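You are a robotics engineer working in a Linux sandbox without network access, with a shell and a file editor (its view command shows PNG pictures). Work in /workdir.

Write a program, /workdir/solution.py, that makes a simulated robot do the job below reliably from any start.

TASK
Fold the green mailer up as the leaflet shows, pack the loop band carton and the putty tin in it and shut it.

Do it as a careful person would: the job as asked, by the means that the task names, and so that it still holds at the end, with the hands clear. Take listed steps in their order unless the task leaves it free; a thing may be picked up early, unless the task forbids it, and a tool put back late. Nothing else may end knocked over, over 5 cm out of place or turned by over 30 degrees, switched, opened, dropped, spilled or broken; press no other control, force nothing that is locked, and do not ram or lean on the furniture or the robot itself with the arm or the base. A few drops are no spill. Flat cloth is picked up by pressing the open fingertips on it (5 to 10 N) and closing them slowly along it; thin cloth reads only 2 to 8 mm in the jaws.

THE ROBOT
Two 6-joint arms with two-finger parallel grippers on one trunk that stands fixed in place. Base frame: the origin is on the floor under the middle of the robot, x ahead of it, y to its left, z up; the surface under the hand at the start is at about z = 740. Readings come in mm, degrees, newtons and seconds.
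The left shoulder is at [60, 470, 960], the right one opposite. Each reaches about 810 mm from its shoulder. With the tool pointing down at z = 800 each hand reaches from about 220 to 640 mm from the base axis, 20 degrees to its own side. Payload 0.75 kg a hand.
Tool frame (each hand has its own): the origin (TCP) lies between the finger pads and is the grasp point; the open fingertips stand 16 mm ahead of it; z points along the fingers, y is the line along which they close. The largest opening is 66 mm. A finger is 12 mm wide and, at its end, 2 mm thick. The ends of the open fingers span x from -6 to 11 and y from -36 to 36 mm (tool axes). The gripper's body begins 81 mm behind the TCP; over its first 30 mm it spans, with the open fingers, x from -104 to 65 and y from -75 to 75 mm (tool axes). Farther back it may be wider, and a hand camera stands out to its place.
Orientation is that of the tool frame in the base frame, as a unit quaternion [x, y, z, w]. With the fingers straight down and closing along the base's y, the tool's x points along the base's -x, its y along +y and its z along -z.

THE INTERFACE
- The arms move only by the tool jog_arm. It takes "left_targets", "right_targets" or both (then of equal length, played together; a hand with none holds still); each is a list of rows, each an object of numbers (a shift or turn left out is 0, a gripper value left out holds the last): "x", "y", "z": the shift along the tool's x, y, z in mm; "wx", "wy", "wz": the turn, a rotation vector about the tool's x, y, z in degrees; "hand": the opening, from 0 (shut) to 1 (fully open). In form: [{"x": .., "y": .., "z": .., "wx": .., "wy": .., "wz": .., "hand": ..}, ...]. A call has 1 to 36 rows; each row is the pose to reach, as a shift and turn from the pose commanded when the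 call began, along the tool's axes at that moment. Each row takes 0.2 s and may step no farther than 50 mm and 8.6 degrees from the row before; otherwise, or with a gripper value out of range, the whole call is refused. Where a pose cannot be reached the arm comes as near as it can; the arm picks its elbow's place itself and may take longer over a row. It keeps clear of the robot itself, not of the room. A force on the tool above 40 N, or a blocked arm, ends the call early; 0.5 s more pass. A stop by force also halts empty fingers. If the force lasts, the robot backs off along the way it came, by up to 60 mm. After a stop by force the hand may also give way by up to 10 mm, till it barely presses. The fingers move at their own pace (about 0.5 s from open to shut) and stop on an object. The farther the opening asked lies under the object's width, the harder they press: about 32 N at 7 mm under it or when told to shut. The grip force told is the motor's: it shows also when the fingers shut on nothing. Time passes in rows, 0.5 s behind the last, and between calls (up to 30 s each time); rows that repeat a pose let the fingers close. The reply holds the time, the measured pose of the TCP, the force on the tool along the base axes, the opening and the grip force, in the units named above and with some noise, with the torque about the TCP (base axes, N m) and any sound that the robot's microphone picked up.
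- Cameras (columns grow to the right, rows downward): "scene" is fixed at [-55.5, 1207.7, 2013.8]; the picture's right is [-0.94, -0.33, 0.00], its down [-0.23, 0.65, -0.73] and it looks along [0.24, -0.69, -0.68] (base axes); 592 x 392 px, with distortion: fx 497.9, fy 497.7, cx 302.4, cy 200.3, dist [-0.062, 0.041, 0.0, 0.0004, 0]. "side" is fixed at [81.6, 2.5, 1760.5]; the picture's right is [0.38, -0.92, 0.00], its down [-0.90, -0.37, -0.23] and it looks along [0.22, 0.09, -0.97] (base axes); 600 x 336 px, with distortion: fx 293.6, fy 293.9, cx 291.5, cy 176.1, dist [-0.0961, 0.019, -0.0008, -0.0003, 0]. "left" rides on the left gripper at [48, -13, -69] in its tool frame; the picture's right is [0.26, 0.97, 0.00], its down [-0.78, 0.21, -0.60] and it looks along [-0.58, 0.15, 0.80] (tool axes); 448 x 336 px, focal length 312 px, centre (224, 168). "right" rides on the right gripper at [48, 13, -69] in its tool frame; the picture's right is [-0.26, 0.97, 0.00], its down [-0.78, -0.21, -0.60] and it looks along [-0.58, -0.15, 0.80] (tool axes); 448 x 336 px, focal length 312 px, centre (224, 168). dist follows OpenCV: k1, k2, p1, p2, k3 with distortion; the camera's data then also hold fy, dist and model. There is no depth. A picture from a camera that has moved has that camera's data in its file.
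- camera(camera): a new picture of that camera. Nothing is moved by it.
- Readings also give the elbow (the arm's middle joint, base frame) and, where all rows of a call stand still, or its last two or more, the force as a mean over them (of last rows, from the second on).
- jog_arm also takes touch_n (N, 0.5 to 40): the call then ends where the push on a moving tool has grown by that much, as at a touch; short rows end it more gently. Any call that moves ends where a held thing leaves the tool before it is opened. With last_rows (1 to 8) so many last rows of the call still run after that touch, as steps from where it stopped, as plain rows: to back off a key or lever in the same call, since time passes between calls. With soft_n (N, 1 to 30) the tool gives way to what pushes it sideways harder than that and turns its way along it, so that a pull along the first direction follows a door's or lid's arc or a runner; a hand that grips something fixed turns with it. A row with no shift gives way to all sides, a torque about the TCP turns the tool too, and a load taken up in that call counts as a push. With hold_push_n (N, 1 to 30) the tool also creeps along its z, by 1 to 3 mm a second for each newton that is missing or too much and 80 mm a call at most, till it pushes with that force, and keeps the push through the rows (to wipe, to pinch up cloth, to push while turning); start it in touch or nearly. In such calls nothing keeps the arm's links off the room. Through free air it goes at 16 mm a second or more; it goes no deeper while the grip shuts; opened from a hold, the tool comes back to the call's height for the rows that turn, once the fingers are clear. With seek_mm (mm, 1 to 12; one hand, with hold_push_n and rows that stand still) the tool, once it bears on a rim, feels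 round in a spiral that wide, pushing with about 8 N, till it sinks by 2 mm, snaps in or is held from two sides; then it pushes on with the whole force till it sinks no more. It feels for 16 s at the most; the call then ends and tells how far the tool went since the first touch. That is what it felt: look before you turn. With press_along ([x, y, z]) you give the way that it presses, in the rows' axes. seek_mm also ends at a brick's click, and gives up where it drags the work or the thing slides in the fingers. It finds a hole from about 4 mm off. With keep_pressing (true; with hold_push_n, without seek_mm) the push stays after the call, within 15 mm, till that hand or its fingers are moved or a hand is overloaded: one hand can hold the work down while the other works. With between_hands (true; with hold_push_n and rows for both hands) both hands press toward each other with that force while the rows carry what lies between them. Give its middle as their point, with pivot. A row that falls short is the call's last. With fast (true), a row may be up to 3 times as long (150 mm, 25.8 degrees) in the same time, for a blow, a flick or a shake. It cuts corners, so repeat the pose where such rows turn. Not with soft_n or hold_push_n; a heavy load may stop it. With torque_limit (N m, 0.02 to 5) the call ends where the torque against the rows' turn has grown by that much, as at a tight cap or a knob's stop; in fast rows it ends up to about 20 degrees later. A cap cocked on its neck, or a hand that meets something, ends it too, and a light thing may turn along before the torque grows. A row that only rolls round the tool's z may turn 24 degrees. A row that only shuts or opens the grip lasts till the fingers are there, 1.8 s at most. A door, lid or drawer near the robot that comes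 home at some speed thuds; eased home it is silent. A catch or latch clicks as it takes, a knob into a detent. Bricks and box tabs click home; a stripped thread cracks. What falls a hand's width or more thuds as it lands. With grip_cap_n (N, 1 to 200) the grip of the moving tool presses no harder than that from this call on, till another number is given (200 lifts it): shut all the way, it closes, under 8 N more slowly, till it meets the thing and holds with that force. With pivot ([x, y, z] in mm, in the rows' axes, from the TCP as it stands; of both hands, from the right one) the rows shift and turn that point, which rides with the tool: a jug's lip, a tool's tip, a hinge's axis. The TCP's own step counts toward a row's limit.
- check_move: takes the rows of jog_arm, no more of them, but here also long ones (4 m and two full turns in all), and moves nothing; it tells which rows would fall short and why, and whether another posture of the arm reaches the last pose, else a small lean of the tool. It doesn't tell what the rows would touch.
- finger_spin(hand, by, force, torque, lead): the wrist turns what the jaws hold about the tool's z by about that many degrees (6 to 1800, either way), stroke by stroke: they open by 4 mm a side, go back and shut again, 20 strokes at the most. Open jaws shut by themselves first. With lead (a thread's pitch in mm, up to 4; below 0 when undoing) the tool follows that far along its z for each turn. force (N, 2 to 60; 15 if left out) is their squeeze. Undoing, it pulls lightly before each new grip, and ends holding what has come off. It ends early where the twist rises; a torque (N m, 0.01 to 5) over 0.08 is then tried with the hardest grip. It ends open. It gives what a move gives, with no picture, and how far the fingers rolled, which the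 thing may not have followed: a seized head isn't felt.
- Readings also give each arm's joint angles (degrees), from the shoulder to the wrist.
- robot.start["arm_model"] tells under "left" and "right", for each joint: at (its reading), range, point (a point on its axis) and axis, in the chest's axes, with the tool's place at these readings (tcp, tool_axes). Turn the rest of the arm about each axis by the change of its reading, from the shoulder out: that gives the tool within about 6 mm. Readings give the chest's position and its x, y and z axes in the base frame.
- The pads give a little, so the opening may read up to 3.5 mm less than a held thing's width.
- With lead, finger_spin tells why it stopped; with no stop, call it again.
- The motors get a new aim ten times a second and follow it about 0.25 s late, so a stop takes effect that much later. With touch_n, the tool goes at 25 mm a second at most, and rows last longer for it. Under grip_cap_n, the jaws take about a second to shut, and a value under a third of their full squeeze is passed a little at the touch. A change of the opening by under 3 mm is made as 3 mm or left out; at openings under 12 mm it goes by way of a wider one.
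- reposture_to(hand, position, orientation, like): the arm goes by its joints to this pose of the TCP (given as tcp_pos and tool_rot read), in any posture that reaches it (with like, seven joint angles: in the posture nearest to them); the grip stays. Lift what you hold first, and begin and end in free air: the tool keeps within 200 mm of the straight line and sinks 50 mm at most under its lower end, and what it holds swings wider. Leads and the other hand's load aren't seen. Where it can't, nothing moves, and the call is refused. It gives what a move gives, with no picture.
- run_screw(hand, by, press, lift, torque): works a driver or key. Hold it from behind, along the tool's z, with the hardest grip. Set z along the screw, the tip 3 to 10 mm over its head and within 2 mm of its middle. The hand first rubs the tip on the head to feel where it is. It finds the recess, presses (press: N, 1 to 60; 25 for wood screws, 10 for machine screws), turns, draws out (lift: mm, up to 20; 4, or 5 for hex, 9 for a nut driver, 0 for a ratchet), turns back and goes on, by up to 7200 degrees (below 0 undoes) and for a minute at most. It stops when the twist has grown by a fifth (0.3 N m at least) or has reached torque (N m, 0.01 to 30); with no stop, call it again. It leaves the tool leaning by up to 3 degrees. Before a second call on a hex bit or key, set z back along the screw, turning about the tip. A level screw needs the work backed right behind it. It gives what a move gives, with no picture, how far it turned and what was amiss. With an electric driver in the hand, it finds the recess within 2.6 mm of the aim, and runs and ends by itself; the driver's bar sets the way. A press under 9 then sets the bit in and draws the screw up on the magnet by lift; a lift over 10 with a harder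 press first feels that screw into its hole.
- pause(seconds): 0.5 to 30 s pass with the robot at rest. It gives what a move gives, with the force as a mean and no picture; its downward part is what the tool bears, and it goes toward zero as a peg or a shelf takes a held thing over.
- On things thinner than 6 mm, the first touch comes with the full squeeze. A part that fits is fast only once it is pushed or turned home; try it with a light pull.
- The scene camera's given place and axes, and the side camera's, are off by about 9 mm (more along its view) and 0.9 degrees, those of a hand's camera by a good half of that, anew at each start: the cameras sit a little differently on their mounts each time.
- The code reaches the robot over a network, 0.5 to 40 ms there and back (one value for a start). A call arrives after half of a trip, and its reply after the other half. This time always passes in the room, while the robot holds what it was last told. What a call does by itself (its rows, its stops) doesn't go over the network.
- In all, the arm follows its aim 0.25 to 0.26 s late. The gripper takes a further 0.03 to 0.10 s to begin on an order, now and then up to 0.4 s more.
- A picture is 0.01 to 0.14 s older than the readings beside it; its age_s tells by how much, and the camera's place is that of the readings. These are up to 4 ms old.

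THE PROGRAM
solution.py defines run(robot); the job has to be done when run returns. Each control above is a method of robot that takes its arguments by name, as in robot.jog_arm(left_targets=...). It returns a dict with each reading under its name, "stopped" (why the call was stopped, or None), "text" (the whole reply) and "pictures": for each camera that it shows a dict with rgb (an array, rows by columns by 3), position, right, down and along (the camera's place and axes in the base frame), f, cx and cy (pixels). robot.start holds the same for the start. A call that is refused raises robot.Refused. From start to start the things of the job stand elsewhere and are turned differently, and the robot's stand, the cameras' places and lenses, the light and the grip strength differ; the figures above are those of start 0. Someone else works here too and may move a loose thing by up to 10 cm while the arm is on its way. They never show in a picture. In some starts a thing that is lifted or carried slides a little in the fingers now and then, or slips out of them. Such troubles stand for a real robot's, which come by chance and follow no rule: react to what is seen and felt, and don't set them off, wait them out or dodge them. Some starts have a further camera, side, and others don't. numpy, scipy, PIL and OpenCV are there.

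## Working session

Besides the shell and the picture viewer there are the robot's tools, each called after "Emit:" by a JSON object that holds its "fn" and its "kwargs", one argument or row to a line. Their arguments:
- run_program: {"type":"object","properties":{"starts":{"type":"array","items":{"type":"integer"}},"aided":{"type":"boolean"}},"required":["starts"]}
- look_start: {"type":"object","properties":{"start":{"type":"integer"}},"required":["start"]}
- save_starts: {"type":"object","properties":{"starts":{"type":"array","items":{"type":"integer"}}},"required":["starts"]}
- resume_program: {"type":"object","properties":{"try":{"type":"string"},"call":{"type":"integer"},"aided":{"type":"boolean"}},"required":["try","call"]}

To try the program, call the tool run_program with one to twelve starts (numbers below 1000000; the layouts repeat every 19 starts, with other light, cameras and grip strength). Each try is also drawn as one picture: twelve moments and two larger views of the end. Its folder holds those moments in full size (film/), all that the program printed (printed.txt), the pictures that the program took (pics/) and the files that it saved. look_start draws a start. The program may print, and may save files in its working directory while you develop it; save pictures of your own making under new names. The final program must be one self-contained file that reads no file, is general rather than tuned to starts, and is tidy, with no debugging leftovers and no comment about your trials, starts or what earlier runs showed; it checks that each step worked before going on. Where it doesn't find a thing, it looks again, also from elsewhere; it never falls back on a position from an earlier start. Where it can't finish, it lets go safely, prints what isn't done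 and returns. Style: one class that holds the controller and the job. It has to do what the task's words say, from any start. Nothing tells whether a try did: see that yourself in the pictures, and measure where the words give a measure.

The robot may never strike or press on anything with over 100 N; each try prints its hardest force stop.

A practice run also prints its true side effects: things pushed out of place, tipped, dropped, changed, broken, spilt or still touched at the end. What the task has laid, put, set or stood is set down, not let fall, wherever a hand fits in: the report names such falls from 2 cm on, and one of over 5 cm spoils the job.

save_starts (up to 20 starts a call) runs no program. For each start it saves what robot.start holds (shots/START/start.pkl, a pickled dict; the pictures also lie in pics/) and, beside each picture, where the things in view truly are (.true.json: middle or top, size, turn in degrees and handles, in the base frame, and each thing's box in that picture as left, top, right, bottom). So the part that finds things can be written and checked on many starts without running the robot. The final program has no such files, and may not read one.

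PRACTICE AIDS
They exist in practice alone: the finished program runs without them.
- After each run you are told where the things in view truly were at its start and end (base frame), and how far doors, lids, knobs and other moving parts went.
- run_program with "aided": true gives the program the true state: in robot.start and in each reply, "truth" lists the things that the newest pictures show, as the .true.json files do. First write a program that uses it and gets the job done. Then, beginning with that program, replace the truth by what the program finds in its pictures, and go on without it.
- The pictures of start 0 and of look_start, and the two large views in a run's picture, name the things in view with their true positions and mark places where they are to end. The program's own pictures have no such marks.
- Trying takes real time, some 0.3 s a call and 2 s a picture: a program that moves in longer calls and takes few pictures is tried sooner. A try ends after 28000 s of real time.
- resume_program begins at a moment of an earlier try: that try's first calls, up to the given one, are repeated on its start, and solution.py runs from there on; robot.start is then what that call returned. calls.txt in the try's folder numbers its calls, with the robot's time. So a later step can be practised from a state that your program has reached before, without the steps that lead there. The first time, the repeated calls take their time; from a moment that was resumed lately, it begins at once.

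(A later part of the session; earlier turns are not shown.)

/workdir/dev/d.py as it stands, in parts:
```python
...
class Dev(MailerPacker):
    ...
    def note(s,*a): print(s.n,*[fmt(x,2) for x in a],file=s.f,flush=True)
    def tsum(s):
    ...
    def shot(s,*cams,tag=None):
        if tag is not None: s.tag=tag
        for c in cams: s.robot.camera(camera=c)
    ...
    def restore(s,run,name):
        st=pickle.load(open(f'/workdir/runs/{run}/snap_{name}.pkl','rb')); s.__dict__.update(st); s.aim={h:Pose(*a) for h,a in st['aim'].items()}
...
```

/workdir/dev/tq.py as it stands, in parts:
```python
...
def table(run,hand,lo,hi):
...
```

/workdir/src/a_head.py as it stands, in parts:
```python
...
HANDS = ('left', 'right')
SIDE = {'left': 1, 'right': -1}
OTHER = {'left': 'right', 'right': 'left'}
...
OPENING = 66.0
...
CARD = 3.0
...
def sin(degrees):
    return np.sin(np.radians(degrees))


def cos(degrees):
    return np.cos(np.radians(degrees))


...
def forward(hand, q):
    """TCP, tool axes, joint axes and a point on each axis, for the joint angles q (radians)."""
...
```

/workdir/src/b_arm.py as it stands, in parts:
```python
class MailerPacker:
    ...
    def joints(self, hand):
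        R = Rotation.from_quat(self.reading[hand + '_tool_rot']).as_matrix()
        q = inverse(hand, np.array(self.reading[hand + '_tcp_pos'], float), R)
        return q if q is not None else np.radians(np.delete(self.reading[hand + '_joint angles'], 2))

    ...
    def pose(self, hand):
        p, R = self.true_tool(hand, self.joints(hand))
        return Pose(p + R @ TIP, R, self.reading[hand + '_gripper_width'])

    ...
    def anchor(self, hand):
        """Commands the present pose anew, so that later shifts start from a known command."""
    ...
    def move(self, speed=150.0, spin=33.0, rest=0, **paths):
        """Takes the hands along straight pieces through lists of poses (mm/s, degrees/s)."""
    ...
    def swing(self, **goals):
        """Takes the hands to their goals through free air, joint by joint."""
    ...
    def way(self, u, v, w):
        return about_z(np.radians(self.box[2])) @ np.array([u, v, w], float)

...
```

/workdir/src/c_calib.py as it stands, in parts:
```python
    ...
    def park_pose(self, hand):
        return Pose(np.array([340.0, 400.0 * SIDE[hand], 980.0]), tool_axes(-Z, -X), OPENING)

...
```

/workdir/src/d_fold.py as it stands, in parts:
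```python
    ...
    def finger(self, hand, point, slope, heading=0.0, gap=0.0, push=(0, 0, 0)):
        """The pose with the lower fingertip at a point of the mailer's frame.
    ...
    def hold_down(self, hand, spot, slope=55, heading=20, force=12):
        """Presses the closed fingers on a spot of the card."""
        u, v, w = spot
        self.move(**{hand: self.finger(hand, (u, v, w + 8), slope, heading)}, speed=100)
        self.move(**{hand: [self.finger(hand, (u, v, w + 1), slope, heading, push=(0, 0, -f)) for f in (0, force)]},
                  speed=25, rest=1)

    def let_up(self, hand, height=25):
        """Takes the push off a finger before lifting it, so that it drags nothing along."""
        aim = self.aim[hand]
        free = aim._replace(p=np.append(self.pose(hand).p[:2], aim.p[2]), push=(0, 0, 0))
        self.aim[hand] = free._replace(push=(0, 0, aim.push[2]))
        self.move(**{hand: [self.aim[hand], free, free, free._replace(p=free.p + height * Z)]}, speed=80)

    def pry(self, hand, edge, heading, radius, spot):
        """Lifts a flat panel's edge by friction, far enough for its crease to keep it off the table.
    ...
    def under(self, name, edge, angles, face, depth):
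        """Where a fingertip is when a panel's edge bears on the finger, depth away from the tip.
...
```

```bash
cd /workdir && cat src/a_head.py src/b_arm.py
```

```text
"""Folds the green mailer, packs the carton and the tin in it and shuts it.

Lengths are in mm, forces in N. Mailer frame: origin under the middle of the floor, u toward the
lid, v to the left, w up. The pose of a hand is the point between its fingertips and its tool axes.
"""
from collections import namedtuple

import cv2
import numpy as np
from scipy import ndimage
from scipy.optimize import least_squares
from scipy.spatial.transform import Rotation

HANDS = ('left', 'right')
SIDE = {'left': 1, 'right': -1}
OTHER = {'left': 'right', 'right': 'left'}
TABLE = 740.0
X, Y, Z = np.eye(3)

# The arms: lengths, ranges, and how far the soft joints (degrees) yield to a torque (N m).
UPPER_ARM, FOREARM, HAND_LENGTH = np.array([60.0, 0.0, 300.0]), 300.0, 199.7
JOINT_MIN = np.radians([-175, -104, 2, -175, -105, -175])
JOINT_MAX = np.radians([175, 70, 178, 175, 126, 175])
JOINT_SAG = np.array([0.0, 0.14, 0.21, 0.4, 0.35, 0.5])
JOINT_GIVE = np.array([0.72, 0.18, 0.21, 0.8, 0.45, 0.8])
JOINT_BIAS = np.array([-0.06, 0.05, 0.0, 0.04, 0.17, 0.0])
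JOINT_DRAG = np.array([0.12, 0.25, 0.33, 0.13, 0.19, 0.13])
TIP = np.array([3.9, 0.0, 16.0])
OPENING = 66.0
FINGER_LINES = np.array([[(-9.67, 35.24, -10), (-1.05, 33, 16)], [(-1.05, 33, 16), (8.91, 33, 16)],
                         [(8.91, 34.67, 16), (14.49, 45.26, -10)]])

HAND_HULL = np.array([(x, y, z) for x in (-104, 65) for y in (-75, 75) for z in (-81, -111)]
                     + [(x, y, -200) for x in (-40, 40) for y in (-40, 40)], float)
STAND_FRONT, STAND_TOP = 175.0, 835.0

# Views of the flat blank: u, v of the spot looked at, distance, tilt, heading and roll of the hand.
SURVEY_VIEWS = [(70, 20, 380, 0, 0, 0), (40, 110, 300, -10, 0, 60), (0, 170, 240, 0, 0, 95), (30, 140, 240, 25, 50, -10),
                (120, 60, 300, 20, 0, 10), (60, 40, 260, 15, 0, -60), (60, 140, 220, 20, -50, 40),
                (90, 120, 190, -10, 0, -20)]

# The left half of the flat blank's outline.
CARD = 3.0
HALF_OUTLINE = [
    (-113, 0), (-116.2, 8.5), (-124.1, 11.2), (-124.1, 95), (-122.1, 95), (-120, 127.1), (-106.2, 152),
    (-67.5, 152), (-65, 149), (-65, 95), (-61.7, 98.3), (-62.6, 161.3), (-58.5, 161.3), (-55.4, 228.5),
    (-45, 228.5), (-43, 229.7), (-22, 229.7), (-20, 228.5), (20, 228.5), (22, 229.7), (43, 229.7),
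    (45, 228.5), (55.4, 228.5), (58.5, 161.3), (62.6, 161.3), (61.7, 98.3), (65, 95), (65, 149),
    (67.5, 152), (106.2, 152), (120, 127.1), (122.1, 95), (124.1, 95), (124.1, 87.2), (127.5, 87.2),
    (129.5, 98.4), (138.5, 112.3), (153.3, 125.7), (177.4, 140.7), (218.6, 140.7), (237.5, 87.2),
    (244.5, 87.4), (244.5, 82.2), (281.4, 82.2), (290, 79.4), (297.1, 73.2), (301, 63.4), (301, 0)]
OUTLINE = np.array(HALF_OUTLINE + [(u, -v) for u, v in HALF_OUTLINE[-2:0:-1]], float)

# The panels: the one that each hangs on, its crease (a point and the way outward) and its outline when flat.
Panel = namedtuple('Panel', 'parent crease outward outline')
PANELS = {
    'floor': Panel(None, (0, 0), (1, 0), [(-61.5, -98.3), (61.5, -98.3), (61.5, 98.3), (-61.5, 98.3)]),
    'front': Panel('floor', (-61.5, 0), (-1, 0), [
        (-61.5, 95), (-124.1, 95), (-124.1, 11.2), (-116.2, 8.5), (-113, 0), (-116.2, -8.5), (-124.1, -11.2),
        (-124.1, -95), (-61.5, -95)]),
    'back': Panel('floor', (61.5, 0), (1, 0), [(61.5, -95), (124.5, -95), (124.5, 95), (61.5, 95)]),
    'lid': Panel('back', (124.5, 0), (1, 0), [(124.5, -87.2), (244.2, -87.2), (244.2, 87.2), (124.5, 87.2)]),
    'flap': Panel('lid', (244.2, 0), (1, 0), [
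        (244.2, -82.2), (281.4, -82.2), (290, -79.4), (297.1, -73.2), (301, -63.4), (301, 63.4), (297.1, 73.2),
        (290, 79.4), (281.4, 82.2), (244.2, 82.2)])}
for _hand in HANDS:
    for _name, _parent, _v, _outline in (
            ('front ear', 'front', 95, [(-65, 95), (-65, 149), (-67.5, 152), (-106.2, 152), (-120, 127.1), (-122.1, 95)]),
            ('back ear', 'back', 95, [(122.1, 95), (120, 127.1), (106.2, 152), (67.5, 152), (65, 149), (65, 95)]),
            ('wall', 'floor', 98.3, [(61.7, 98.3), (62.6, 161.3), (-62.6, 161.3), (-61.7, 98.3)]),
            ('rim', _hand + ' wall', 161.3, [(58.5, 161.3), (58.2, 168.2), (-58.2, 168.2), (-58.5, 161.3)]),
            ('lining', _hand + ' rim', 168.2, [(58.2, 168.2), (55.4, 228.5), (-55.4, 228.5), (-58.2, 168.2)]),
            ('wing', 'lid', 87.2, [(237.5, 87.2), (218.6, 140.7), (177.4, 140.7), (153.3, 125.7), (138.5, 112.3),
                                   (129.5, 98.4), (127.5, 87.2)])):
        PANELS[f'{_hand} {_name}'] = Panel(_parent, (0, SIDE[_hand] * _v), (0, SIDE[_hand]),
                                           [(u, SIDE[_hand] * v) for u, v in _outline[::SIDE[_hand]]])

Pose = namedtuple('Pose', 'p R gap push', defaults=(None, (0.0, 0.0, 0.0)))


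class Failed(Exception):
    """A step that cannot be finished."""


def unit(v):
    v = np.asarray(v, float)
    return v / np.linalg.norm(v)


def sin(degrees):
    return np.sin(np.radians(degrees))


def cos(degrees):
    return np.cos(np.radians(degrees))


def turn(rotvec):
    """The matrix of a rotation vector given in degrees."""
    return cv2.Rodrigues(np.radians(np.asarray(rotvec, float)))[0]


def rotvec(R):
    return Rotation.from_matrix(R).as_rotvec(degrees=True)


def tool_axes(fingers, back):
    """Tool axes from the way the fingers point and, roughly, the side that the camera is on."""
    z = unit(fingers)
    x = unit(back - z * (z @ back))
    return np.column_stack([x, np.cross(z, x), z])


def folded(name, angles):
    """The turn and the shift that take a panel from the flat blank to its place at these crease angles."""
    panel = PANELS[name]
    if panel.parent is None:
        return np.eye(3), np.zeros(3)
    R, shift = folded(panel.parent, angles)
    fold = turn(angles.get(name, 0.0) * np.array([panel.outward[1], -panel.outward[0], 0]))
    crease = np.array([*panel.crease, CARD / 2])
    return R @ fold, shift + R @ (crease - fold @ crease)


def about_y(a):
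    c, s = np.cos(a), np.sin(a)
    return np.array([[c, 0, s], [0, 1, 0], [-s, 0, c]])


def about_z(a):
    c, s = np.cos(a), np.sin(a)
    return np.array([[c, -s, 0], [s, c, 0], [0, 0, 1]])


def shoulder(hand):
    return np.array([60.0, 470.0 * SIDE[hand], 960.0])


def forward(hand, q):
    """TCP, tool axes, joint axes and a point on each axis, for the joint angles q (radians)."""
    side, base = SIDE[hand], shoulder(hand)
    waist = about_z(-side * q[0])
    upper = waist @ about_y(q[1])
    fore = upper @ about_y(q[2])
    rolled = fore @ about_z(-side * q[3])
    R = rolled @ about_y(q[4]) @ about_z(-side * q[5])
    elbow = base + upper @ UPPER_ARM
    wrist = elbow + fore[:, 2] * FOREARM
    axes = np.array([-side * Z, waist[:, 1], waist[:, 1], -side * fore[:, 2], rolled[:, 1], -side * R[:, 2]])
    return wrist + R[:, 2] * HAND_LENGTH, R, axes, np.array([base, base, elbow, wrist, wrist, wrist])


def inverse(hand, p, R):
    """The joint angles for a pose of the TCP, with elbow up and wrist down; None if out of reach."""
    side, wrist = SIDE[hand], p - R[:, 2] * HAND_LENGTH - shoulder(hand)
    upper, kink = np.linalg.norm(UPPER_ARM), np.arctan2(UPPER_ARM[0], UPPER_ARM[2])
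    stretch = (wrist @ wrist - upper ** 2 - FOREARM ** 2) / (2 * upper * FOREARM)
    if abs(stretch) > 1:
        return None
    bend, heading = np.arccos(stretch), np.arctan2(wrist[1], wrist[0])
    lift = (np.arctan2(np.hypot(*wrist[:2]), wrist[2])
            - np.arctan2(FOREARM * np.sin(bend), upper + FOREARM * np.cos(bend)))
    M = (about_z(heading) @ about_y(lift + bend)).T @ R
    return np.array([-side * heading, lift - kink, bend + kink, -side * np.arctan2(M[1, 2], M[0, 2]),
                     np.arccos(np.clip(M[2, 2], -1, 1)), -side * np.arctan2(M[2, 1], -M[2, 0])])


def project(picture, place, axes, points):
    """The pixels of points, for a camera at place with the axes right, down and along as columns."""
    d = (points - place) @ axes
    x, y = np.moveaxis(d[..., :2] / np.maximum(d[..., 2:], 1.0), -1, 0)
    if 'dist' in picture:
        k1, k2, p1, p2, k3 = picture['dist']
        r = np.minimum(x * x + y * y, 3)
        gain = 1 + k1 * r + k2 * r * r + k3 * r ** 3
        x, y = x * gain + 2 * p1 * x * y + p2 * (r + 2 * x * x), y * gain + p1 * (r + 2 * y * y) + 2 * p2 * x * y
    return np.stack([picture['f'] * x + picture['cx'], picture.get('fy', picture['f']) * y + picture['cy']], -1)


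def camera_pose(picture):
    U, _, V = np.linalg.svd(np.array([picture['right'], picture['down'], picture['along']], float).T)
    return np.array(picture['position'], float), U @ V


def sample(image, pixels, outside=0.0):
    return ndimage.map_coordinates(image, [pixels[..., 1], pixels[..., 0]], order=1, cval=outside)


def chroma(rgb):
    return rgb.astype(np.float32) @ np.float32([-0.5, 1, -0.5])


def greenness(rgb):
    f = cv2.GaussianBlur(rgb.astype(np.float32), (0, 0), 0.7)
    return (f[..., 1] - np.maximum(f[..., 0], f[..., 2] - 2)) / (f.mean(-1) + 12)


def edge_points(polygon, step):
    """Points along a polygon's sides and the direction of the side at each."""
    points, ways = [], []
    for a, b in zip(polygon, np.roll(polygon, -1, 0)):
        length = np.linalg.norm(b - a)
        if length >= 6:
            n = max(1, int((length - 4) / step))
            points.append(a + ((2 + (np.arange(n) + 0.5) / n * (length - 4)) / length)[:, None] * (b - a))
            ways.append(np.tile((b - a) / length, (n, 1)))
    return np.vstack(points), np.vstack(ways)


def edge_normals(picture, camera, points, ways, outward):
    """Pixels of edge points and the unit normals of the edges there, on the side of outward."""
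    pixels = project(picture, *camera, points)
    along = project(picture, *camera, points + 0.5 * ways) - pixels
    normals = np.column_stack([-along[:, 1], along[:, 0]])
    normals *= np.sign((normals * (project(picture, *camera, points + 0.5 * outward) - pixels)).sum(1))[:, None]
    return pixels, normals / (np.linalg.norm(normals, axis=1)[:, None] + 1e-9)


def half_level(image, pixels, normals):
    """How far along the normals a nearby fall of the image lies, and how high it is."""
    profile = sample(image, pixels[:, None] + np.arange(-4, 4.1, 0.5)[:, None] * normals[:, None])
    high, low = profile[:, :3].mean(1), profile[:, -3:].mean(1)
    return 0.5 * ((profile[:, 2:-2] - low[:, None]) / (high - low + 1e-6)[:, None]).sum(1) - 3.25, high - low


class MailerPacker:
    """The controller of both arms and the job."""

    def __init__(self, robot):
        self.robot = robot
        self.reading = robot.start
        self.command = {}
        self.drift = {hand: np.zeros(6) for hand in HANDS}
        self.aim = {}
        self.errors = {hand: np.zeros(18) for hand in HANDS}
        self.mount = {}
        self.clear_view = {}
        self.sightings = []
        self.box = None
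        for hand in HANDS:
            place, axes = camera_pose(robot.start['pictures'][hand])
            p, R = forward(hand, self.joints(hand))[:2]
            self.mount[hand] = R.T @ (place - p), R.T @ axes
            self.aim[hand] = self.pose(hand)

    # ---------------------------------------------------------------- where the hands truly are

    def joints(self, hand):
        R = Rotation.from_quat(self.reading[hand + '_tool_rot']).as_matrix()
        q = inverse(hand, np.array(self.reading[hand + '_tcp_pos'], float), R)
        return q if q is not None else np.radians(np.delete(self.reading[hand + '_joint angles'], 2))

    def true_tool(self, hand, q, errors=None):
        """The TCP and tool axes at the joint readings q, with the arm's errors taken out.

        errors: six joint offsets, shift and turn of the arm's base, shift and turn of its camera.
        """
        e = self.errors[hand] if errors is None else errors
        p, R = forward(hand, q + np.radians(e[:6]))[:2]
        lean = turn(e[9:12])
        return shoulder(hand) + e[6:9] + lean @ (p - shoulder(hand)), lean @ R

    def true_camera(self, hand, q, errors=None):
        e = self.errors[hand] if errors is None else errors
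        p, R = self.true_tool(hand, q, e)
        place, axes = self.mount[hand]
        return p + R @ (place + e[12:15]), R @ turn(e[15:18]) @ axes

    def pose(self, hand):
        p, R = self.true_tool(hand, self.joints(hand))
        return Pose(p + R @ TIP, R, self.reading[hand + '_gripper_width'])

    def joints_for(self, hand, pose):
        """The joint readings at which the hand truly has this pose; None if it cannot."""
        e = self.errors[hand]
        back = turn(-e[9:12])
        q = inverse(hand, shoulder(hand) + back @ (pose.p - pose.R @ TIP - shoulder(hand) - e[6:9]), back @ pose.R)
        if q is None:
            return None
        q = q - np.radians(e[:6])
        return q if (q > JOINT_MIN + 0.03).all() and (q < JOINT_MAX - 0.03).all() and q[2] > 0.3 else None

    @staticmethod
    def room(pose):
        """How far the hand's body is from the table and from the stand that the arms are on."""
        body = pose.p + (HAND_HULL - TIP) @ pose.R.T
        points = np.vstack([body, (body + pose.p) / 2, pose.p])
        return min(body[:, 2].min() - TABLE, np.maximum(points[:, 0] - STAND_FRONT, points[:, 2] - STAND_TOP).min())

    # ---------------------------------------------------------------- moving

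    @staticmethod
    def loads(hand, q, push):
        """The joint torques (N m) that bear the arm's weight, and those that make the push."""
        p, R, axes, points = forward(hand, q)
        masses = ((0.8, points[1:3].mean(0), 2), (0.75, points[2:4].mean(0), 3),
                  (0.9, points[3] + R @ [-15, 0, 75], 6))
        weight = np.zeros(6)
        for mass, centre, n in masses:
            weight[:n] += 9.81e-3 * mass * np.cross(axes, centre - points)[:n, 2]
        return weight, 1e-3 * np.cross(axes, p + R @ TIP - points) @ np.asarray(push, float)

    def motor_pose(self, hand, q, push, drift):
        """What to command so that the soft, dragging joints come to rest at q."""
        weight, work = self.loads(hand, q, push)
        drag = JOINT_DRAG + np.array([0, 0.07 * abs(weight[1]), 0, 0, 0, 0])
        return forward(hand, q + np.radians(JOINT_BIAS + JOINT_SAG * weight + JOINT_GIVE * work + drag * drift))[:2]

    def anchor(self, hand):
        """Commands the present pose anew, so that later shifts start from a known command."""
        here = self.pose(hand)
        self.drift[hand] = np.zeros(6)
        p, R = self.motor_pose(hand, self.joints(hand), here.push, 0.0)
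        self.reading = self.robot.reposture_to(hand=hand, position=p.tolist(),
                                               orientation=Rotation.from_matrix(R).as_quat().tolist())
        self.command[hand], self.aim[hand] = (p, R), here._replace(gap=self.aim[hand].gap)

    def steps(self, paths, speed, spin):
        """Both hands' paths cut into rows; a path that is shorter waits at its end."""
        rows = {hand: [] for hand in paths}
        last = {hand: self.aim[hand] for hand in paths}
        for k in range(max(map(len, paths.values()))):
            goals = {hand: path[min(k, len(path) - 1)] for hand, path in paths.items()}
            turns = {hand: rotvec(last[hand].R.T @ goal.R) for hand, goal in goals.items()}
            n = max(max(np.linalg.norm(goal.p - last[hand].p) / speed, np.linalg.norm(turns[hand]) / spin)
                    for hand, goal in goals.items())
            n = max(1, int(np.ceil(5 * n - 1e-6)))
            for hand, goal in goals.items():
                a = last[hand]
                gap = a.gap if goal.gap is None else goal.gap
                for t in np.arange(1, n + 1) / n:
                    rows[hand].append(Pose(a.p + t * (goal.p - a.p), a.R @ turn(t * turns[hand]),
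                                           a.gap + t * (gap - a.gap),
                                           (1 - t) * np.asarray(a.push) + t * np.asarray(goal.push)))
                last[hand] = rows[hand][-1]
        return rows

    def move(self, speed=150.0, spin=33.0, rest=0, **paths):
        """Takes the hands along straight pieces through lists of poses (mm/s, degrees/s)."""
        paths = {hand: [path] if isinstance(path, Pose) else list(path) for hand, path in paths.items()}
        rows = self.steps(paths, speed, spin)
        plan = {}
        for hand in rows:
            plan[hand] = self.motor_rows(hand, rows[hand] + rows[hand][-1:] * rest)
        count = len(next(iter(plan.values())))
        for first in range(0, count, 36):
            if not self.play({hand: plan[hand][first:first + 36] for hand in plan}):
                return False
        return True

    def motor_rows(self, hand, poses):
        drift, rows = self.drift[hand], []
        q = self.joints_for(hand, self.aim[hand])
        q = self.joints(hand) if q is None else q
        for pose in poses:
            before, q = q, self.joints_for(hand, pose)
            if q is None:
                raise Failed(f'the {hand} hand cannot reach {np.round(pose.p).tolist()}')
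            drift = np.clip(drift + np.degrees(q - before) / 0.15, -1, 1)
            rows.append((pose, drift, self.motor_pose(hand, q, pose.push, drift)))
        return rows

    def play(self, plan):
        """One call of jog_arm; tells whether it ran to its end."""
        targets = {}
        for hand, rows in plan.items():
            p0, R0 = self.command[hand]
            targets[hand + '_targets'] = [
                dict(zip(('x', 'y', 'z', 'wx', 'wy', 'wz', 'hand'),
                         map(float, [*R0.T @ (p - p0), *rotvec(R0.T @ R), np.clip(pose.gap / OPENING, 0, 1)])))
                for pose, _, (p, R) in rows]
        self.reading = self.robot.jog_arm(**targets)
        whole = not self.reading['stopped'] and 'out of reach' not in self.reading['text']
        for hand, rows in plan.items():
            self.aim[hand], self.drift[hand], self.command[hand] = rows[-1]
            if not whole:
                self.aim[hand], self.command[hand] = self.pose(hand), forward(hand, self.joints(hand))[:2]
        return whole

    def swing(self, **goals):
        """Takes the hands to their goals through free air, joint by joint."""
        paths = {}
        for hand, goal in goals.items():
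            a, b = self.joints(hand), self.joints_for(hand, goal)
            if b is None:
                raise Failed(f'the {hand} hand cannot reach {np.round(goal.p).tolist()}')
            low = min(self.aim[hand].p[2], goal.p[2])
            paths[hand] = []
            for t in np.linspace(0, 1, 7)[1:-1]:
                p, R = self.true_tool(hand, a + t * (b - a))
                p = p + R @ TIP
                paths[hand].append(Pose(np.append(p[:2], max(p[2], low)), R, goal.gap))
            paths[hand].append(goal)
        return self.move(speed=190.0, spin=35.0, rest=1, **paths)

    # ---------------------------------------------------------------- the mailer's frame

    def at(self, u, v, w):
        return np.array([*self.box[:2], TABLE]) + self.way(u, v, w)

    def way(self, u, v, w):
        return about_z(np.radians(self.box[2])) @ np.array([u, v, w], float)

    def local(self, p):
        return about_z(-np.radians(self.box[2])) @ (p - np.array([*self.box[:2], TABLE]))


    def on(self, name, point, angles):
        """Where a point of the flat blank is when the creases stand at these angles."""
        R, shift = folded(name, angles)
        return self.at(*R @ np.array(point, float) + shift)
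```

```bash
cd /workdir && cat src/c_calib.py src/d_fold.py dev/d.py dev/h.py dev/e17.py dev/mk2.sh dev/last.sh dev/mont.py dev/core.py dev/t3.py
```

```text
    # ---------------------------------------------------------------- finding the flat blank

    def look(self, hand):
        picture = dict(self.robot.camera(camera=hand)['pictures'][hand], hand=hand, q=self.joints(hand))
        picture['green'], picture['chroma'] = greenness(picture['rgb']), chroma(picture['rgb'])
        return picture

    def find_blank(self, views):
        """Place and heading of the flat blank from (picture, camera) pairs, and how well it fits."""
        cell = 4.0
        xs, ys = np.arange(-150, 800, cell), np.arange(-700, 700, cell)
        grid = np.stack([*np.meshgrid(xs, ys), np.full((len(ys), len(xs)), TABLE + CARD)], -1)
        votes = np.zeros(grid.shape[:2], np.float32)
        for picture, camera in views:
            green, light = greenness(picture['rgb']), picture['rgb'].mean(-1)
            card = green > 0.1
            level = np.median(light[card]) if card.sum() > 200 else 80.0
            vote = card.astype(np.float32) - (~card & (light > 1.15 * level))
            votes += sample(vote, project(picture, *camera, grid)) * ((grid - camera[0]) @ camera[1][:, 2] > 50)
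        votes, best = np.clip(votes, -1, 1), (0.0, None)
        for heading in np.arange(-60, 61, 2.0):
            shape = np.zeros((171, 171), np.uint8)
            corners = OUTLINE @ about_z(np.radians(heading))[:2, :2].T / cell + 85
            cv2.fillPoly(shape, [np.int32(np.round(corners * 8))], 1, shift=3)
            template = 2.0 * shape - cv2.dilate(shape, np.ones((11, 11), np.uint8))
            score = cv2.matchTemplate(votes, template.astype(np.float32), cv2.TM_CCORR) / np.abs(template).sum()
            row, column = np.unravel_index(score.argmax(), score.shape)
            if score.max() > best[0]:
                best = score.max(), np.array([xs[column + 85], ys[row + 85], heading])
        return best[1], best[0]

    def trace_outline(self, picture, ranges):
        """Fits a hand camera's pose to the flat blank's outline; gives the edge points found."""
        points, ways = (np.column_stack([a, np.zeros(len(a))]) for a in edge_points(OUTLINE, 3.0))
        points, outward = points + CARD * Z, np.cross(Z, ways)
        green = picture['green'] / max(0.15, np.median(picture['green'][picture['green'] > 0.1]))
        usable = self.clear_view[picture['hand']].astype(np.float32)
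        place, axes = self.true_camera(picture['hand'], picture['q'])
        place, axes = self.local(place), about_z(-np.radians(self.box[2])) @ axes
        pivot, x = place - 100 * axes[:, 2], np.zeros(6)

        def camera(x):
            R = turn(x[3:] / 3.5)
            return pivot + R @ (place - pivot) + x[:3], R @ axes

        for reach in ranges:
            pixels, normals = edge_normals(picture, camera(x), points, ways, outward)
            shifts = np.arange(-reach - 2, reach + 2.1, 0.5)
            line = pixels[:, None] + shifts[:, None] * normals[:, None]
            g, free = sample(green, line), sample(usable, line) > 0.99
            falls = ((g[:, 4:-5] >= 0.5) & (g[:, 5:-4] < 0.5) & (g[:, :-9] > 0.6) & (g[:, 9:] < 0.35)
                     & free[:, :-9] & free[:, 9:])
            shift = shifts[4:-5][np.where(falls, np.abs(shifts[4:-5]), np.inf).argmin(1)] + 0.25
            ahead = (points - camera(x)[0]) @ camera(x)[1][:, 2] > 30
            found = falls.any(1) & ahead
            if reach <= 5:
                fine, height = half_level(picture['chroma'], pixels + shift[:, None] * normals, normals)
                shift, found = shift + fine, found & (height > 8)
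            if found.sum() < 30:
                return None
            seen, edges, normals = points[found], (pixels + shift[:, None] * normals)[found], normals[found]
            fit = least_squares(
                lambda x: np.append(((project(picture, *camera(x), seen) - edges) * normals).sum(1), x * reach / 150),
                x, loss='cauchy', f_scale=max(0.5, reach / 4))
            x = fit.x
        good = np.flatnonzero(np.abs(fit.fun[:-6]) < 1)
        in_view = (sample(usable, pixels) > 0.99) & ahead
        if len(good) < max(40, 0.6 * in_view.sum()):
            return None
        good = good[np.linspace(0, len(good) - 1, 40).astype(int)]
        return dict(picture, points=seen[good], edges=edges[good], normals=normals[good])

    def trace_fingers(self, hand, pictures):
        """Finds the open fingers' outlines, and with them where the camera sits on the hand."""
        backdrop = cv2.GaussianBlur(np.max([p['chroma'] for p in pictures], 0), (0, 0), 0.6)
        dark = np.max([p['rgb'].mean(-1) for p in pictures], 0)
        fingers = (backdrop < 0.35 * np.percentile(backdrop, 70)) & (dark < 0.75 * np.percentile(dark, 90))
        self.clear_view[hand] = ~ndimage.binary_dilation(ndimage.binary_opening(fingers, iterations=2), iterations=4)
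        t = np.linspace(0.2, 0.8, 6)[:, None]
        lines = np.vstack([FINGER_LINES, FINGER_LINES * [1, -1, 1]])
        points = np.vstack([a + t * (b - a) for a, b in lines])
        ways = np.repeat([unit(b - a) for a, b in lines], len(t), 0)
        inward = np.repeat([X, -Z, -X] * 2, len(t), 0)
        place, axes = self.mount[hand]
        picture = pictures[0]
        pixels, normals = edge_normals(picture, (place, axes), points, ways, inward)
        shifts = np.stack(np.meshgrid(*[np.arange(-15, 15.1, 1.0)] * 3), -1).reshape(-1, 1, 3)
        tries = project(picture, place, axes, points - shifts)
        soft = cv2.GaussianBlur(backdrop, (0, 0), 2.0)
        x = shifts[(sample(soft, tries - 3 * normals) - sample(soft, tries + 3 * normals)).sum(1).argmax(), 0]
        for _ in range(4):
            pixels, normals = edge_normals(picture, (place + x, axes), points, ways, inward)
            shift, height = half_level(backdrop, pixels, normals)
            found = height > 8
            edges = pixels + np.clip(shift, -3, 3)[:, None] * normals
            fit = least_squares(lambda x: ((project(picture, place + x, axes, points) - edges) * normals).sum(1)[found],
                                x, loss='soft_l1')
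            x = fit.x
        if found.mean() < 0.7 or np.median(np.abs(fit.fun)) > 0.8:
            return False
        self.errors[hand][12:15] = x
        self.sightings.append(dict(picture, q=None, points=points[found], edges=edges[found], normals=normals[found]))
        return True

    def adjust(self):
        """Fits both arms' errors and the blank's place to all sightings."""
        spread = np.tile([3, 2, 2, 3, 3, 3, 3, 3, 3, 0.5, 0.5, 0.5, 6, 6, 6, 0.3, 0.3, 0.3], 2)

        def misses(x):
            errors, heading = dict(zip(HANDS, x[:36].reshape(2, 18))), about_z(np.radians(x[38]))
            parts = [0.6 * x[:36] / spread]
            for s in self.sightings:
                e, points = errors[s['hand']], s['points']
                if s['q'] is None:
                    place, axes = self.mount[s['hand']]
                    camera = place + e[12:15], turn(e[15:18]) @ axes
                else:
                    camera, points = self.true_camera(s['hand'], s['q'], e), points @ heading.T + [*x[36:38], TABLE]
                parts.append(((project(s, *camera, points) - s['edges']) * s['normals']).sum(1) * 0.5)
            return np.concatenate(parts)

        fit = least_squares(misses, np.concatenate([self.errors['left'], self.errors['right'], self.box]), method='lm')
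        self.errors, self.box = dict(zip(HANDS, fit.x[:36].reshape(2, 18))), fit.x[36:]
        for hand in HANDS:
            self.aim[hand] = self.pose(hand)._replace(gap=self.aim[hand].gap)
        return 2 * np.sqrt(np.mean(fit.fun[36:] ** 2))

    def view_pose(self, hand, spot, distance, tilt, heading, roll):
        """The hand's pose from which its camera sees the spot in the middle of the picture."""
        outward = np.arctan2(*(spot - shoulder(hand))[1::-1]) + np.radians(SIDE[hand] * heading)
        R = about_z(outward) @ turn(-tilt * Y) @ turn(SIDE[hand] * roll * Z) @ tool_axes(-Z, -X)
        place, axes = self.mount[hand]
        return Pose(spot - distance * R @ axes[:, 2] + R @ (TIP - place), R, OPENING)

    def park_pose(self, hand):
        return Pose(np.array([340.0, 400.0 * SIDE[hand], 980.0]), tool_axes(-Z, -X), OPENING)

    def survey(self):
        """Finds the blank and, by looking at it from many sides, the errors of arms and cameras."""
        for hand in HANDS:
            self.anchor(hand)
        self.swing(**{hand: self.park_pose(hand) for hand in HANDS})
        fixed = [self.robot.camera(camera=c)['pictures'][c] for c in self.robot.start['pictures'] if c not in HANDS]
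        self.box, score = self.find_blank([(picture, camera_pose(picture)) for picture in fixed])
        self.note('blank', self.box, score)
        for hand in HANDS:
            pictures = []
            for u, v, distance, *angles in SURVEY_VIEWS:
                for step in (0, 25, 50, 75):
                    spot = self.at(u, SIDE[hand] * v, 0) + step * SIDE[hand] * Y
                    pose = self.view_pose(hand, spot, distance, *angles)
                    pose.p[:] += max(0, 25 - self.room(pose)) * (X + Z) + max(0, TABLE + 60 - pose.p[2]) * Z
                    if self.joints_for(hand, pose) is not None:
                        self.swing(**{hand: pose})
                        pictures.append(self.look(hand))
                        break
            self.swing(**{hand: self.park_pose(hand)})
            self.note('fingers', self.trace_fingers(hand, pictures))
            self.take_in(pictures)

    def take_in(self, pictures):
        """Adds the pictures to the sightings; each that fits makes the others easier to fit."""
        waiting = list(pictures)
        for _ in range(2):
            for picture in list(waiting):
                sighting = self.trace_outline(picture, (45, 30, 20, 12, 8, 5, 3, 3))
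                if sighting:
                    self.sightings.append(sighting)
                    waiting = [p for p in waiting if p is not picture]
                    miss = self.adjust()
                self.note('traced', sighting is not None, sighting and miss)


    # ---------------------------------------------------------------- ways to hold and to fold

    def finger(self, hand, point, slope, heading=0.0, gap=0.0, push=(0, 0, 0)):
        """The pose with the lower fingertip at a point of the mailer's frame.

        The hand comes from its own side, sloping down, turned toward the lid by heading.
        """
        level = self.way(sin(heading), -SIDE[hand] * cos(heading), 0)
        fingers, upward = cos(slope) * level - sin(slope) * Z, sin(slope) * level + cos(slope) * Z
        R = tool_axes(fingers, SIDE[hand] * np.cross(Z, -level))
        return Pose(self.at(*point) + upward * gap / 2, R, gap, self.way(*push))

    def carried(self, pose, name, before, after):
        """The pose that a hand takes when the panel that it holds goes from one set of angles to another."""
        (R0, shift0), (R1, shift1) = folded(name, before), folded(name, after)
        frame = about_z(np.radians(self.box[2]))
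        return pose._replace(p=self.at(*R1 @ R0.T @ (self.local(pose.p) - shift0) + shift1),
                             R=frame @ R1 @ R0.T @ frame.T @ pose.R)

    def hold_down(self, hand, spot, slope=55, heading=20, force=12):
        """Presses the closed fingers on a spot of the card."""
        u, v, w = spot
        self.move(**{hand: self.finger(hand, (u, v, w + 8), slope, heading)}, speed=100)
        self.move(**{hand: [self.finger(hand, (u, v, w + 1), slope, heading, push=(0, 0, -f)) for f in (0, force)]},
                  speed=25, rest=1)

    def let_up(self, hand, height=25):
        """Takes the push off a finger before lifting it, so that it drags nothing along."""
        aim = self.aim[hand]
        free = aim._replace(p=np.append(self.pose(hand).p[:2], aim.p[2]), push=(0, 0, 0))
        self.aim[hand] = free._replace(push=(0, 0, aim.push[2]))
        self.move(**{hand: [self.aim[hand], free, free, free._replace(p=free.p + height * Z)]}, speed=80)

    def pry(self, hand, edge, heading, radius, spot):
        """Lifts a flat panel's edge by friction, far enough for its crease to keep it off the table.

        An upright finger stands beside the edge, and the other hand slides the blank against it.
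        """
        helper = OTHER[hand]
        inward = np.array([sin(heading), -SIDE[hand] * cos(heading), 0])
        stand = np.array([*edge, 0]) - 4 * inward

        def lifter(angle, force, up=0.0, down=0.0):
            tip = stand + radius * ((1 - cos(angle)) * inward + sin(angle) * Z) + up * Z
            return self.finger(hand, tip, 88, heading, 40, force * (cos(angle / 2) * inward - sin(angle / 2) * Z) - down * Z)

        self.swing(**{hand: lifter(0, 0, 80), helper: self.finger(helper, (*spot, 90), 55, 20)})
        self.move(**{hand: lifter(0, 0, 8), helper: self.finger(helper, (*spot, 20), 55, 20)}, speed=100)
        self.move(**{hand: [lifter(0, 0, 1), lifter(0, 0, 1, 3)]}, speed=20, rest=1)
        self.hold_down(helper, (*spot, CARD))
        held = self.aim[helper]
        shoved = held._replace(p=held.p - self.way(*4 * inward), push=held.push - self.way(*6 * inward))
        self.move(**{helper: shoved}, speed=5, rest=2)
        self.move(**{hand: [lifter(0, 7, 1, 2)] * 2})
        for angle in (3, 10, 20, 30, 40):
            self.move(**{hand: lifter(angle, 7 - angle / 20)}, speed=40)
        self.move(**{hand: lifter(40, 0), helper: shoved._replace(push=held.push)}, rest=1)
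        self.move(**{hand: self.aim[hand]._replace(p=self.aim[hand].p - self.way(*25 * inward))})
        self.box[:2] -= self.way(*4 * inward)[:2]

    def under(self, name, edge, angles, face, depth):
        """Where a fingertip is when a panel's edge bears on the finger, depth away from the tip.

        face is how steep that side of the finger is; a steeper panel bears on the tip itself.
        """
        R, shift = folded(name, angles)
        outward = np.array([*PANELS[name].outward, 0.0])
        along = R @ outward
        if along @ outward > cos(face) and along[2] >= -0.5:
            along = cos(face) * outward + sin(face) * Z
        return R @ np.array([*edge, 0.0]) + shift - depth * along

import pickle, time, traceback
class Spy:
    def __init__(s,robot,dev): s._r=robot; s._d=dev; s.start=robot.start; s.Refused=robot.Refused
    def __getattr__(s,name):
        def call(**kw):
            r=getattr(s._r,name)(**kw); s._d.seen(name,kw,r); return r
        return call
def fmt(v,d=0):
    if isinstance(v,(np.ndarray,list,tuple)): return ','.join(fmt(t,d) for t in v)
    if isinstance(v,(float,np.floating)): return f'{v:.{d}f}'
    return str(v)
class Dev(MailerPacker):
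    def __init__(s,robot):
        s.f=open('log.txt','w'); s.rec=[]; s.n=0; s.tag=''; s.loud=False; s.angles={}; s.truth=robot.start.get('truth'); s.snaps={}; s.tbox=None
        if 'arm_model' in robot.start and len(robot.start.get('pictures',{}))>2: MailerPacker.__init__(s,Spy(robot,s))
        else: s.robot=Spy(robot,s); s.reading=robot.start
    def note(s,*a): print(s.n,*[fmt(x,2) for x in a],file=s.f,flush=True)
    def tsum(s):
        t=s.truth or []; o=[]
        for x in t:
            n=x['name']
            if n=='green mailer': s.tbox=np.array([*x['centre'][:2],x['yaw']+90.]); o.append('@%d,%d,%d y%d t%d'%(*x['centre'],x['yaw']+90,x['tilt']))
            elif 'now' in x:
                k=''.join(w[0] for w in n.split()[2:]).upper(); s.angles[k]=x['now']
                if abs(x['now'])>0.5: o.append(k+':%g'%x['now'])
        return ' '.join(sorted(o))
    def seen(s,name,kw,r):
        s.n+=1
        if 'truth' in r: s.truth=r['truth']
        d=dict(kind='cam' if name=='camera' else name,n=s.n,tag=s.tag,cam=kw.get('camera'),reply=dict(r),state={k:v for k,v in s.reading.items() if k not in('pictures','text','truth')},box=None if s.box is None else s.box.copy(),errors={h:e.copy() for h,e in s.errors.items()})
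        s.rec.append(d); t=s.tsum()
        if name=='camera' and s.loud: s.note('cam',kw['camera'],s.tag,t)
    def play(s,plan):
        ok=MailerPacker.play(s,plan); r=s.reading
        extra=[l[:110] for l in r['text'].split('\n') if not l.startswith(('t:','left_','right_','chest','left joints allow','right joints allow','truth','stop'))]
        s.rec[-1]['cmd']=dict(s.command); s.rec[-1]['aim']={h:tuple(a) for h,a in s.aim.items()}
        if s.loud or not ok or extra:
            o=[]
            for h,rows in plan.items():
                a=rows[-1][0]; p=s.pose(h); B=about_z(-np.radians(s.box[2])) if s.box is not None else np.eye(3)
                o.append(f"{h[0]} {fmt(s.local(a.p)) if s.box is not None else ''} e {fmt(B@(p.p-a.p),1)} F {fmt(B@r[h+'_ft_force'])} g{p.gap:.0f}")
            s.note(s.tag,' | '.join(o),(r['stopped'] or '')[:60],*extra,s.tsum())
        return ok
    def shot(s,*cams,tag=None):
        if tag is not None: s.tag=tag
        for c in cams: s.robot.camera(camera=c)
    SKIP=('robot','f','rec','snaps','reading','truth')
    def snap(s,name):
        st={k:v for k,v in s.__dict__.items() if k not in s.SKIP}; st['aim']={h:tuple(a) for h,a in s.aim.items()}
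        pickle.dump(st,open(f'snap_{name}.pkl','wb')); s.note('SNAP',name)
    def restore(s,run,name):
        st=pickle.load(open(f'/workdir/runs/{run}/snap_{name}.pkl','rb')); s.__dict__.update(st); s.aim={h:Pose(*a) for h,a in st['aim'].items()}
def finger(d,uvw,f,inward,gap,push=(0,0,0),cam=-1):
    """pose with the outer finger's inner tip edge at uvw; inward = way toward the other finger"""
    z=unit(d.way(*f)); y=d.way(*inward); y=unit(y-z*(y@z)); R=tool_axes(z,cam*np.cross(y,z))
    return Pose(d.at(*uvw)+y*gap/2,R,gap,d.way(*push))
def run(robot):
    d=Dev(robot)
    try: main(d)
    except Exception: d.note(traceback.format_exc()[-700:])
    finally: pickle.dump(d.rec,open('rec.pkl','wb'))
def sync(d):
    d.note('sync',d.tbox-d.box); d.box=d.tbox.copy()
def wait(d,s): d.reading=d.robot.pause(seconds=s); d.note('waited',d.tsum())
def main(d):
    d.restore('012_start16','cal'); d.loud=True; d.shot('side')
    d.pry('left',(198,140.7),0,55,(198,-40))
    d.let_up('right'); d.shot('left','side'); sync(d); d.snap('wing')
    d.move(right=d.finger('right',(-15,-20,30),55,20)); d.hold_down('right',(-15,-20,3))
    a=d.angles['LLW']
    def P(t,gap=40,D=12,F=0,out=0): return d.finger('left',d.under('left wing',(198,140.7),{'left wing':t},50,D)+[0,out,0],55,0,gap,(0,-F,0))
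    d.move(left=[P(25,out=25),P(a,out=12)],speed=80); d.move(left=P(a),speed=30)
    for t in (25,40,55): d.move(left=P(t,D=12+(t-25)*.2),speed=40)
    d.move(left=P(55,0,18),speed=30,rest=3)
    d.shot('left','side')
    g=d.aim['left']; g=d.finger('left',d.local(d.on('left wing',(198,140.7-18,1.5),{'left wing':55})),55,0,0)
    def C(b,l): return d.carried(g,'left wing',{'left wing':55},{'left wing':55,'back':b,'lid':l})
    for b,l in ((10,0),(30,-5),(60,-20),(90,-35),(120,-55),(145,-70)):
        d.move(left=C(b,l),speed=60,spin=25)
    d.shot('scene','side'); wait(d,15)
    for b,l in ((120,-45),(100,-25),(88,-10)): d.move(left=C(b,l),speed=60,spin=25)
    d.move(left=C(88,-20)._replace(gap=50),rest=3)
    a=d.aim['left']; d.move(left=a._replace(p=a.p-a.R[:,2]*50))
    d.shot('scene','side'); d.snap('back')
#!/bin/sh
cd /workdir; cat src/*.py dev/d.py "$@" > solution.py; python3 -m py_compile solution.py
#!/bin/bash
# prints the log of the newest run from line $1 on
cd /workdir; R=$(ls -d runs/* | tail -1); echo $R; paste -s $R/log.txt | sed 's/\t>>/ >>/g; s/\t/\n/g; s/  */ /g' | tail -n +${1:-1} | cut -c1-${2:-260}
import sys,pickle,cv2,numpy as np,glob
# mont.py run [n n n] : montage of the recorded pictures
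def load(run):
    run=str(run); n,_,st=run.partition(':'); g=sorted(glob.glob(f'/workdir/runs/{int(n):03d}_start{st or "*"}'))[0]
    f=glob.glob(g+'/**/rec.pkl',recursive=True)[0]
    return pickle.load(open(f,'rb'))
if __name__=='__main__':
    a=sys.argv[1:]; sc=1.0; cols=3; out='a'
    o=[x for x in a if '=' in x]; a=[x for x in a if '=' not in x]; cams=None; crop=None
    for x in o:
        k,v=x.split('=')
        if k=='s': sc=float(v)
        if k=='c': cols=int(v)
        if k=='o': out=v
        if k=='cam': cams=v.split(',')
        if k=='crop': crop=[int(t) for t in v.split(',')]
    rec=load(a[0]); ns=[]
    for x in a[1:]:
        if '-' in x: p,q=x.split('-'); ns+=list(range(int(p),int(q)+1))
        else: ns.append(int(x))
    ims=[]
    for r in rec:
        if r['kind']=='cam' and (not ns or r['n'] in ns) and (not cams or r['cam'] in cams):
            im=r['reply']['pictures'][r['cam']]['rgb'][:,:,::-1]
            if r['cam'] in('left','right'): im=im[::-1,::-1]
            if crop: im=im[crop[1]:crop[3],crop[0]:crop[2]]
            im=cv2.resize(im,None,fx=sc,fy=sc,interpolation=cv2.INTER_CUBIC if sc>1 else cv2.INTER_AREA).copy()
            cv2.putText(im,f"{r['n']} {r['cam']} {r['tag']}",(4,16),0,0.55,(0,0,255),2); ims.append(im)
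    H=max(i.shape[0] for i in ims); W=max(i.shape[1] for i in ims); cols=min(cols,len(ims))
    M=np.zeros((H*((len(ims)+cols-1)//cols),W*cols,3),np.uint8)
    for k,i in enumerate(ims): M[H*(k//cols):H*(k//cols)+i.shape[0],W*(k%cols):W*(k%cols)+i.shape[1]]=i
    cv2.imwrite(f'/workdir/dev/{out}.png',M); print(M.shape)
import pickle,sys,json,glob
exec(''.join(open(f).read() for f in sorted(glob.glob('/workdir/src/*.py'))))
exec(open('/workdir/dev/d.py').read())
sys.path.insert(0,'/workdir/dev')
from mont import load
np.set_printoptions(precision=1,suppress=True,linewidth=200)
class Stub:
    Refused=Exception
def stub(k):
    r=Stub(); r.start=pickle.load(open(f'/workdir/shots/{k}/start.pkl','rb')); m=MailerPacker(r); m.note=lambda *a:None; return m
def truth(k):
    o={}
    for f in glob.glob(f'/workdir/shots/{k}/pics/*.true.json'):
        j=json.load(open(f))
        for x in (j['things'] if isinstance(j,dict) else j): o.setdefault(x['name'],x)
    return o
exec(open('/workdir/dev/core.py').read())
d=stub(16)
def J(hand,pose):
    q=inverse(hand,pose.p-pose.R@TIP,pose.R); return None if q is None else np.degrees(q).round()
for x in (315,):
 d.box=np.array([x,0,0.])
 for s in (55,70,85):
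  for tau in (0,20):
    g=d.finger('left',d.local(d.on('left wing',(198,140.7-18,1.5),{'left wing':s})),s,0,0)
    g=g._replace(R=g.R@turn(tau*Y)); print(s,tau,g.R[:,2].round(2))
    o=[]
    for b,l in ((0,0),(60,-35),(100,-60),(145,-100),(145,-85),(88,-25)):
        p=d.carried(g,'left wing',{'left wing':s},{'left wing':s,'back':b,'lid':l}); q=J('left',p); o.append(f"{b},{l}: {'-' if q is None else fmt(q[2:])} r{d.room(p):.0f}")
    print('   ',' | '.join(o))
```

View /workdir/start0/pics/000_scene.png

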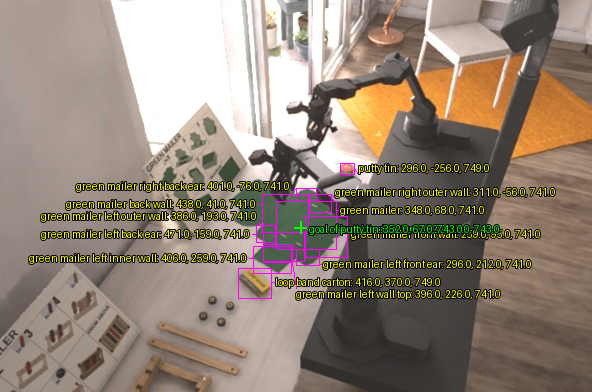

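View /workdir/start0/pics/000_side.png

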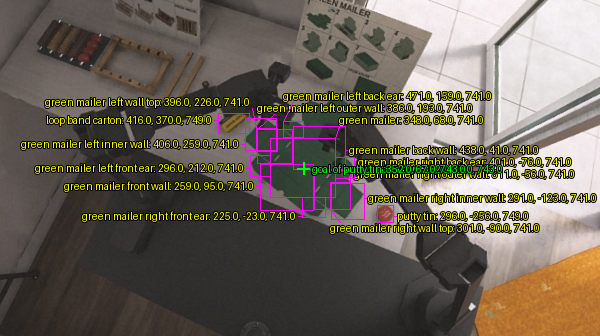

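```bash
cd /workdir && python3 - <<'E'
import re
s=open('src/b_arm.py').read() if False else None
import glob
for f in glob.glob('src/*.py'):
    s=open(f).read()
    old="""        for hand, rows in plan.items():
            self.aim[hand], self.drift[hand], self.command[hand] = rows[-1]
            if not whole:
                self.aim[hand], self.command[hand] = self.pose(hand), forward(hand, self.joints(hand))[:2]
        return whole
"""
    new="""        for hand, rows in plan.items():
            self.aim[hand], self.drift[hand], self.command[hand] = rows[-1]
            if not whole:
                self.anchor(hand)
        return whole
"""
    if old in s: open(f,'w').write(s.replace(old,new)); print('fixed',f)
s=open('src/d_fold.py').read()
a=s.index('    def pry('); b=s.index('    def under(')
s=s[:a]+'''    def pry(self, hand, edge, heading, radius, spot):
        """Lifts a flat panel's edge by friction, far enough for its crease to keep it off the table.

        An upright finger stands beside the edge, and the other hand slides the blank against it.
        A first small lift makes room for the fingertip under the edge.
        """
        helper = OTHER[hand]
        inward = np.array([sin(heading), -SIDE[hand] * cos(heading), 0])
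        stand = np.array([*edge, 0]) - 4 * inward

        def lifter(inset, height, force=0.0, down=0.0):
            return self.finger(hand, stand + inset * inward + height * Z, 80, heading, OPENING, force * inward - down * Z)

        self.swing(**{hand: lifter(0, 80), helper: self.finger(helper, (*spot, 90), 55, 20)})
        self.move(**{hand: lifter(0, 8), helper: self.finger(helper, (*spot, 20), 55, 20)}, speed=100)
        self.move(**{hand: [lifter(0, 1), lifter(0, 1, down=3)]}, speed=20, rest=1)
        self.hold_down(helper, (*spot, CARD))
        held = self.aim[helper]
        held = held._replace(p=held.p - self.way(*4 * inward))
        self.move(**{helper: held._replace(push=held.push - self.way(*6 * inward))}, speed=5, rest=2)
        self.move(**{hand: [lifter(0, 1, 7, 2)] * 2})
        low = self.pose(hand).p[2]
        for height in np.arange(3, 14, 1.5):
            self.move(**{hand: lifter(0, height, 7)}, speed=10)
            if self.pose(hand).p[2] > low + 5:
                break
        self.move(**{hand: [lifter(0, height, 3), lifter(0, height, 0), lifter(-5, height)], helper: held}, speed=10)
        self.move(**{hand: lifter(-5, 1.2)}, speed=10, rest=1)
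        self.move(**{hand: [lifter(1, 1.2), lifter(2, 1.2, 4), lifter(2, 1.2, 4)]}, speed=10)
        for angle in (10, 20, 30, 45):
            self.move(**{hand: lifter(2 + radius * (1 - cos(angle)), radius * sin(angle), 4)}, speed=40)
        self.move(**{hand: self.aim[hand]._replace(push=(0, 0, 0))}, rest=1)
        self.move(**{hand: self.aim[hand]._replace(p=self.aim[hand].p - self.way(*25 * inward))}, speed=25)
        self.box[:2] -= self.way(*4 * inward)[:2]

'''+s[b:]
open('src/d_fold.py','w').write(s)
s=open('dev/d.py').read()
s=s.replace("s.angles={}","s.ta={}").replace("s.angles[k]=x['now']","s.ta[k]=x['now']")
s=s.replace("SKIP=('robot','f','rec','snaps','reading','truth')","SKIP=('robot','f','rec','snaps','reading','truth','ta')")
open('dev/d.py','w').write(s)
E
cat > dev/h.py <<'E'
TN={'front':'FW','back':'BW','lid':'L','flap':'TF'}
for _h in HANDS:
    for _a,_b in (('front ear','FE'),('back ear','BE'),('wall','OW'),('rim','WT'),('lining','IW'),('wing','LW')): TN[_h+' '+_a]=_h[0].upper()+_b
def sync(d):
    d.shot('side'); d.note('sync',d.tbox-d.box,d.tsum()); d.box=d.tbox.copy(); d.angles={k:d.ta.get(v,0.) for k,v in TN.items()}
def wait(d,s): d.reading=d.robot.pause(seconds=s); d.note('waited',d.tsum())
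E
cat > dev/e18.py <<'E'
def main(d):
    d.restore('012_start16','cal'); d.loud=True; sync(d)
    for hand,edge,r,spot in (('left',(198,140.7),54,(198,-40)),('right',(198,-140.7),54,(198,40)),('left',(0,228.5),60,(0,40)),('right',(0,-228.5),60,(0,-40))):
        d.note('PRY',hand,edge)
        d.pry(hand,edge,0,r,spot)
        d.let_up(OTHER[hand],60); a=d.aim[hand]; d.move(**{hand:a._replace(p=a.p+60*Z)}); sync(d)
        d.swing(**{h:d.park_pose(h) for h in HANDS})
E
sh dev/mk2.sh dev/h.py dev/e18.py
```

```text
fixed src/b_arm.py
```

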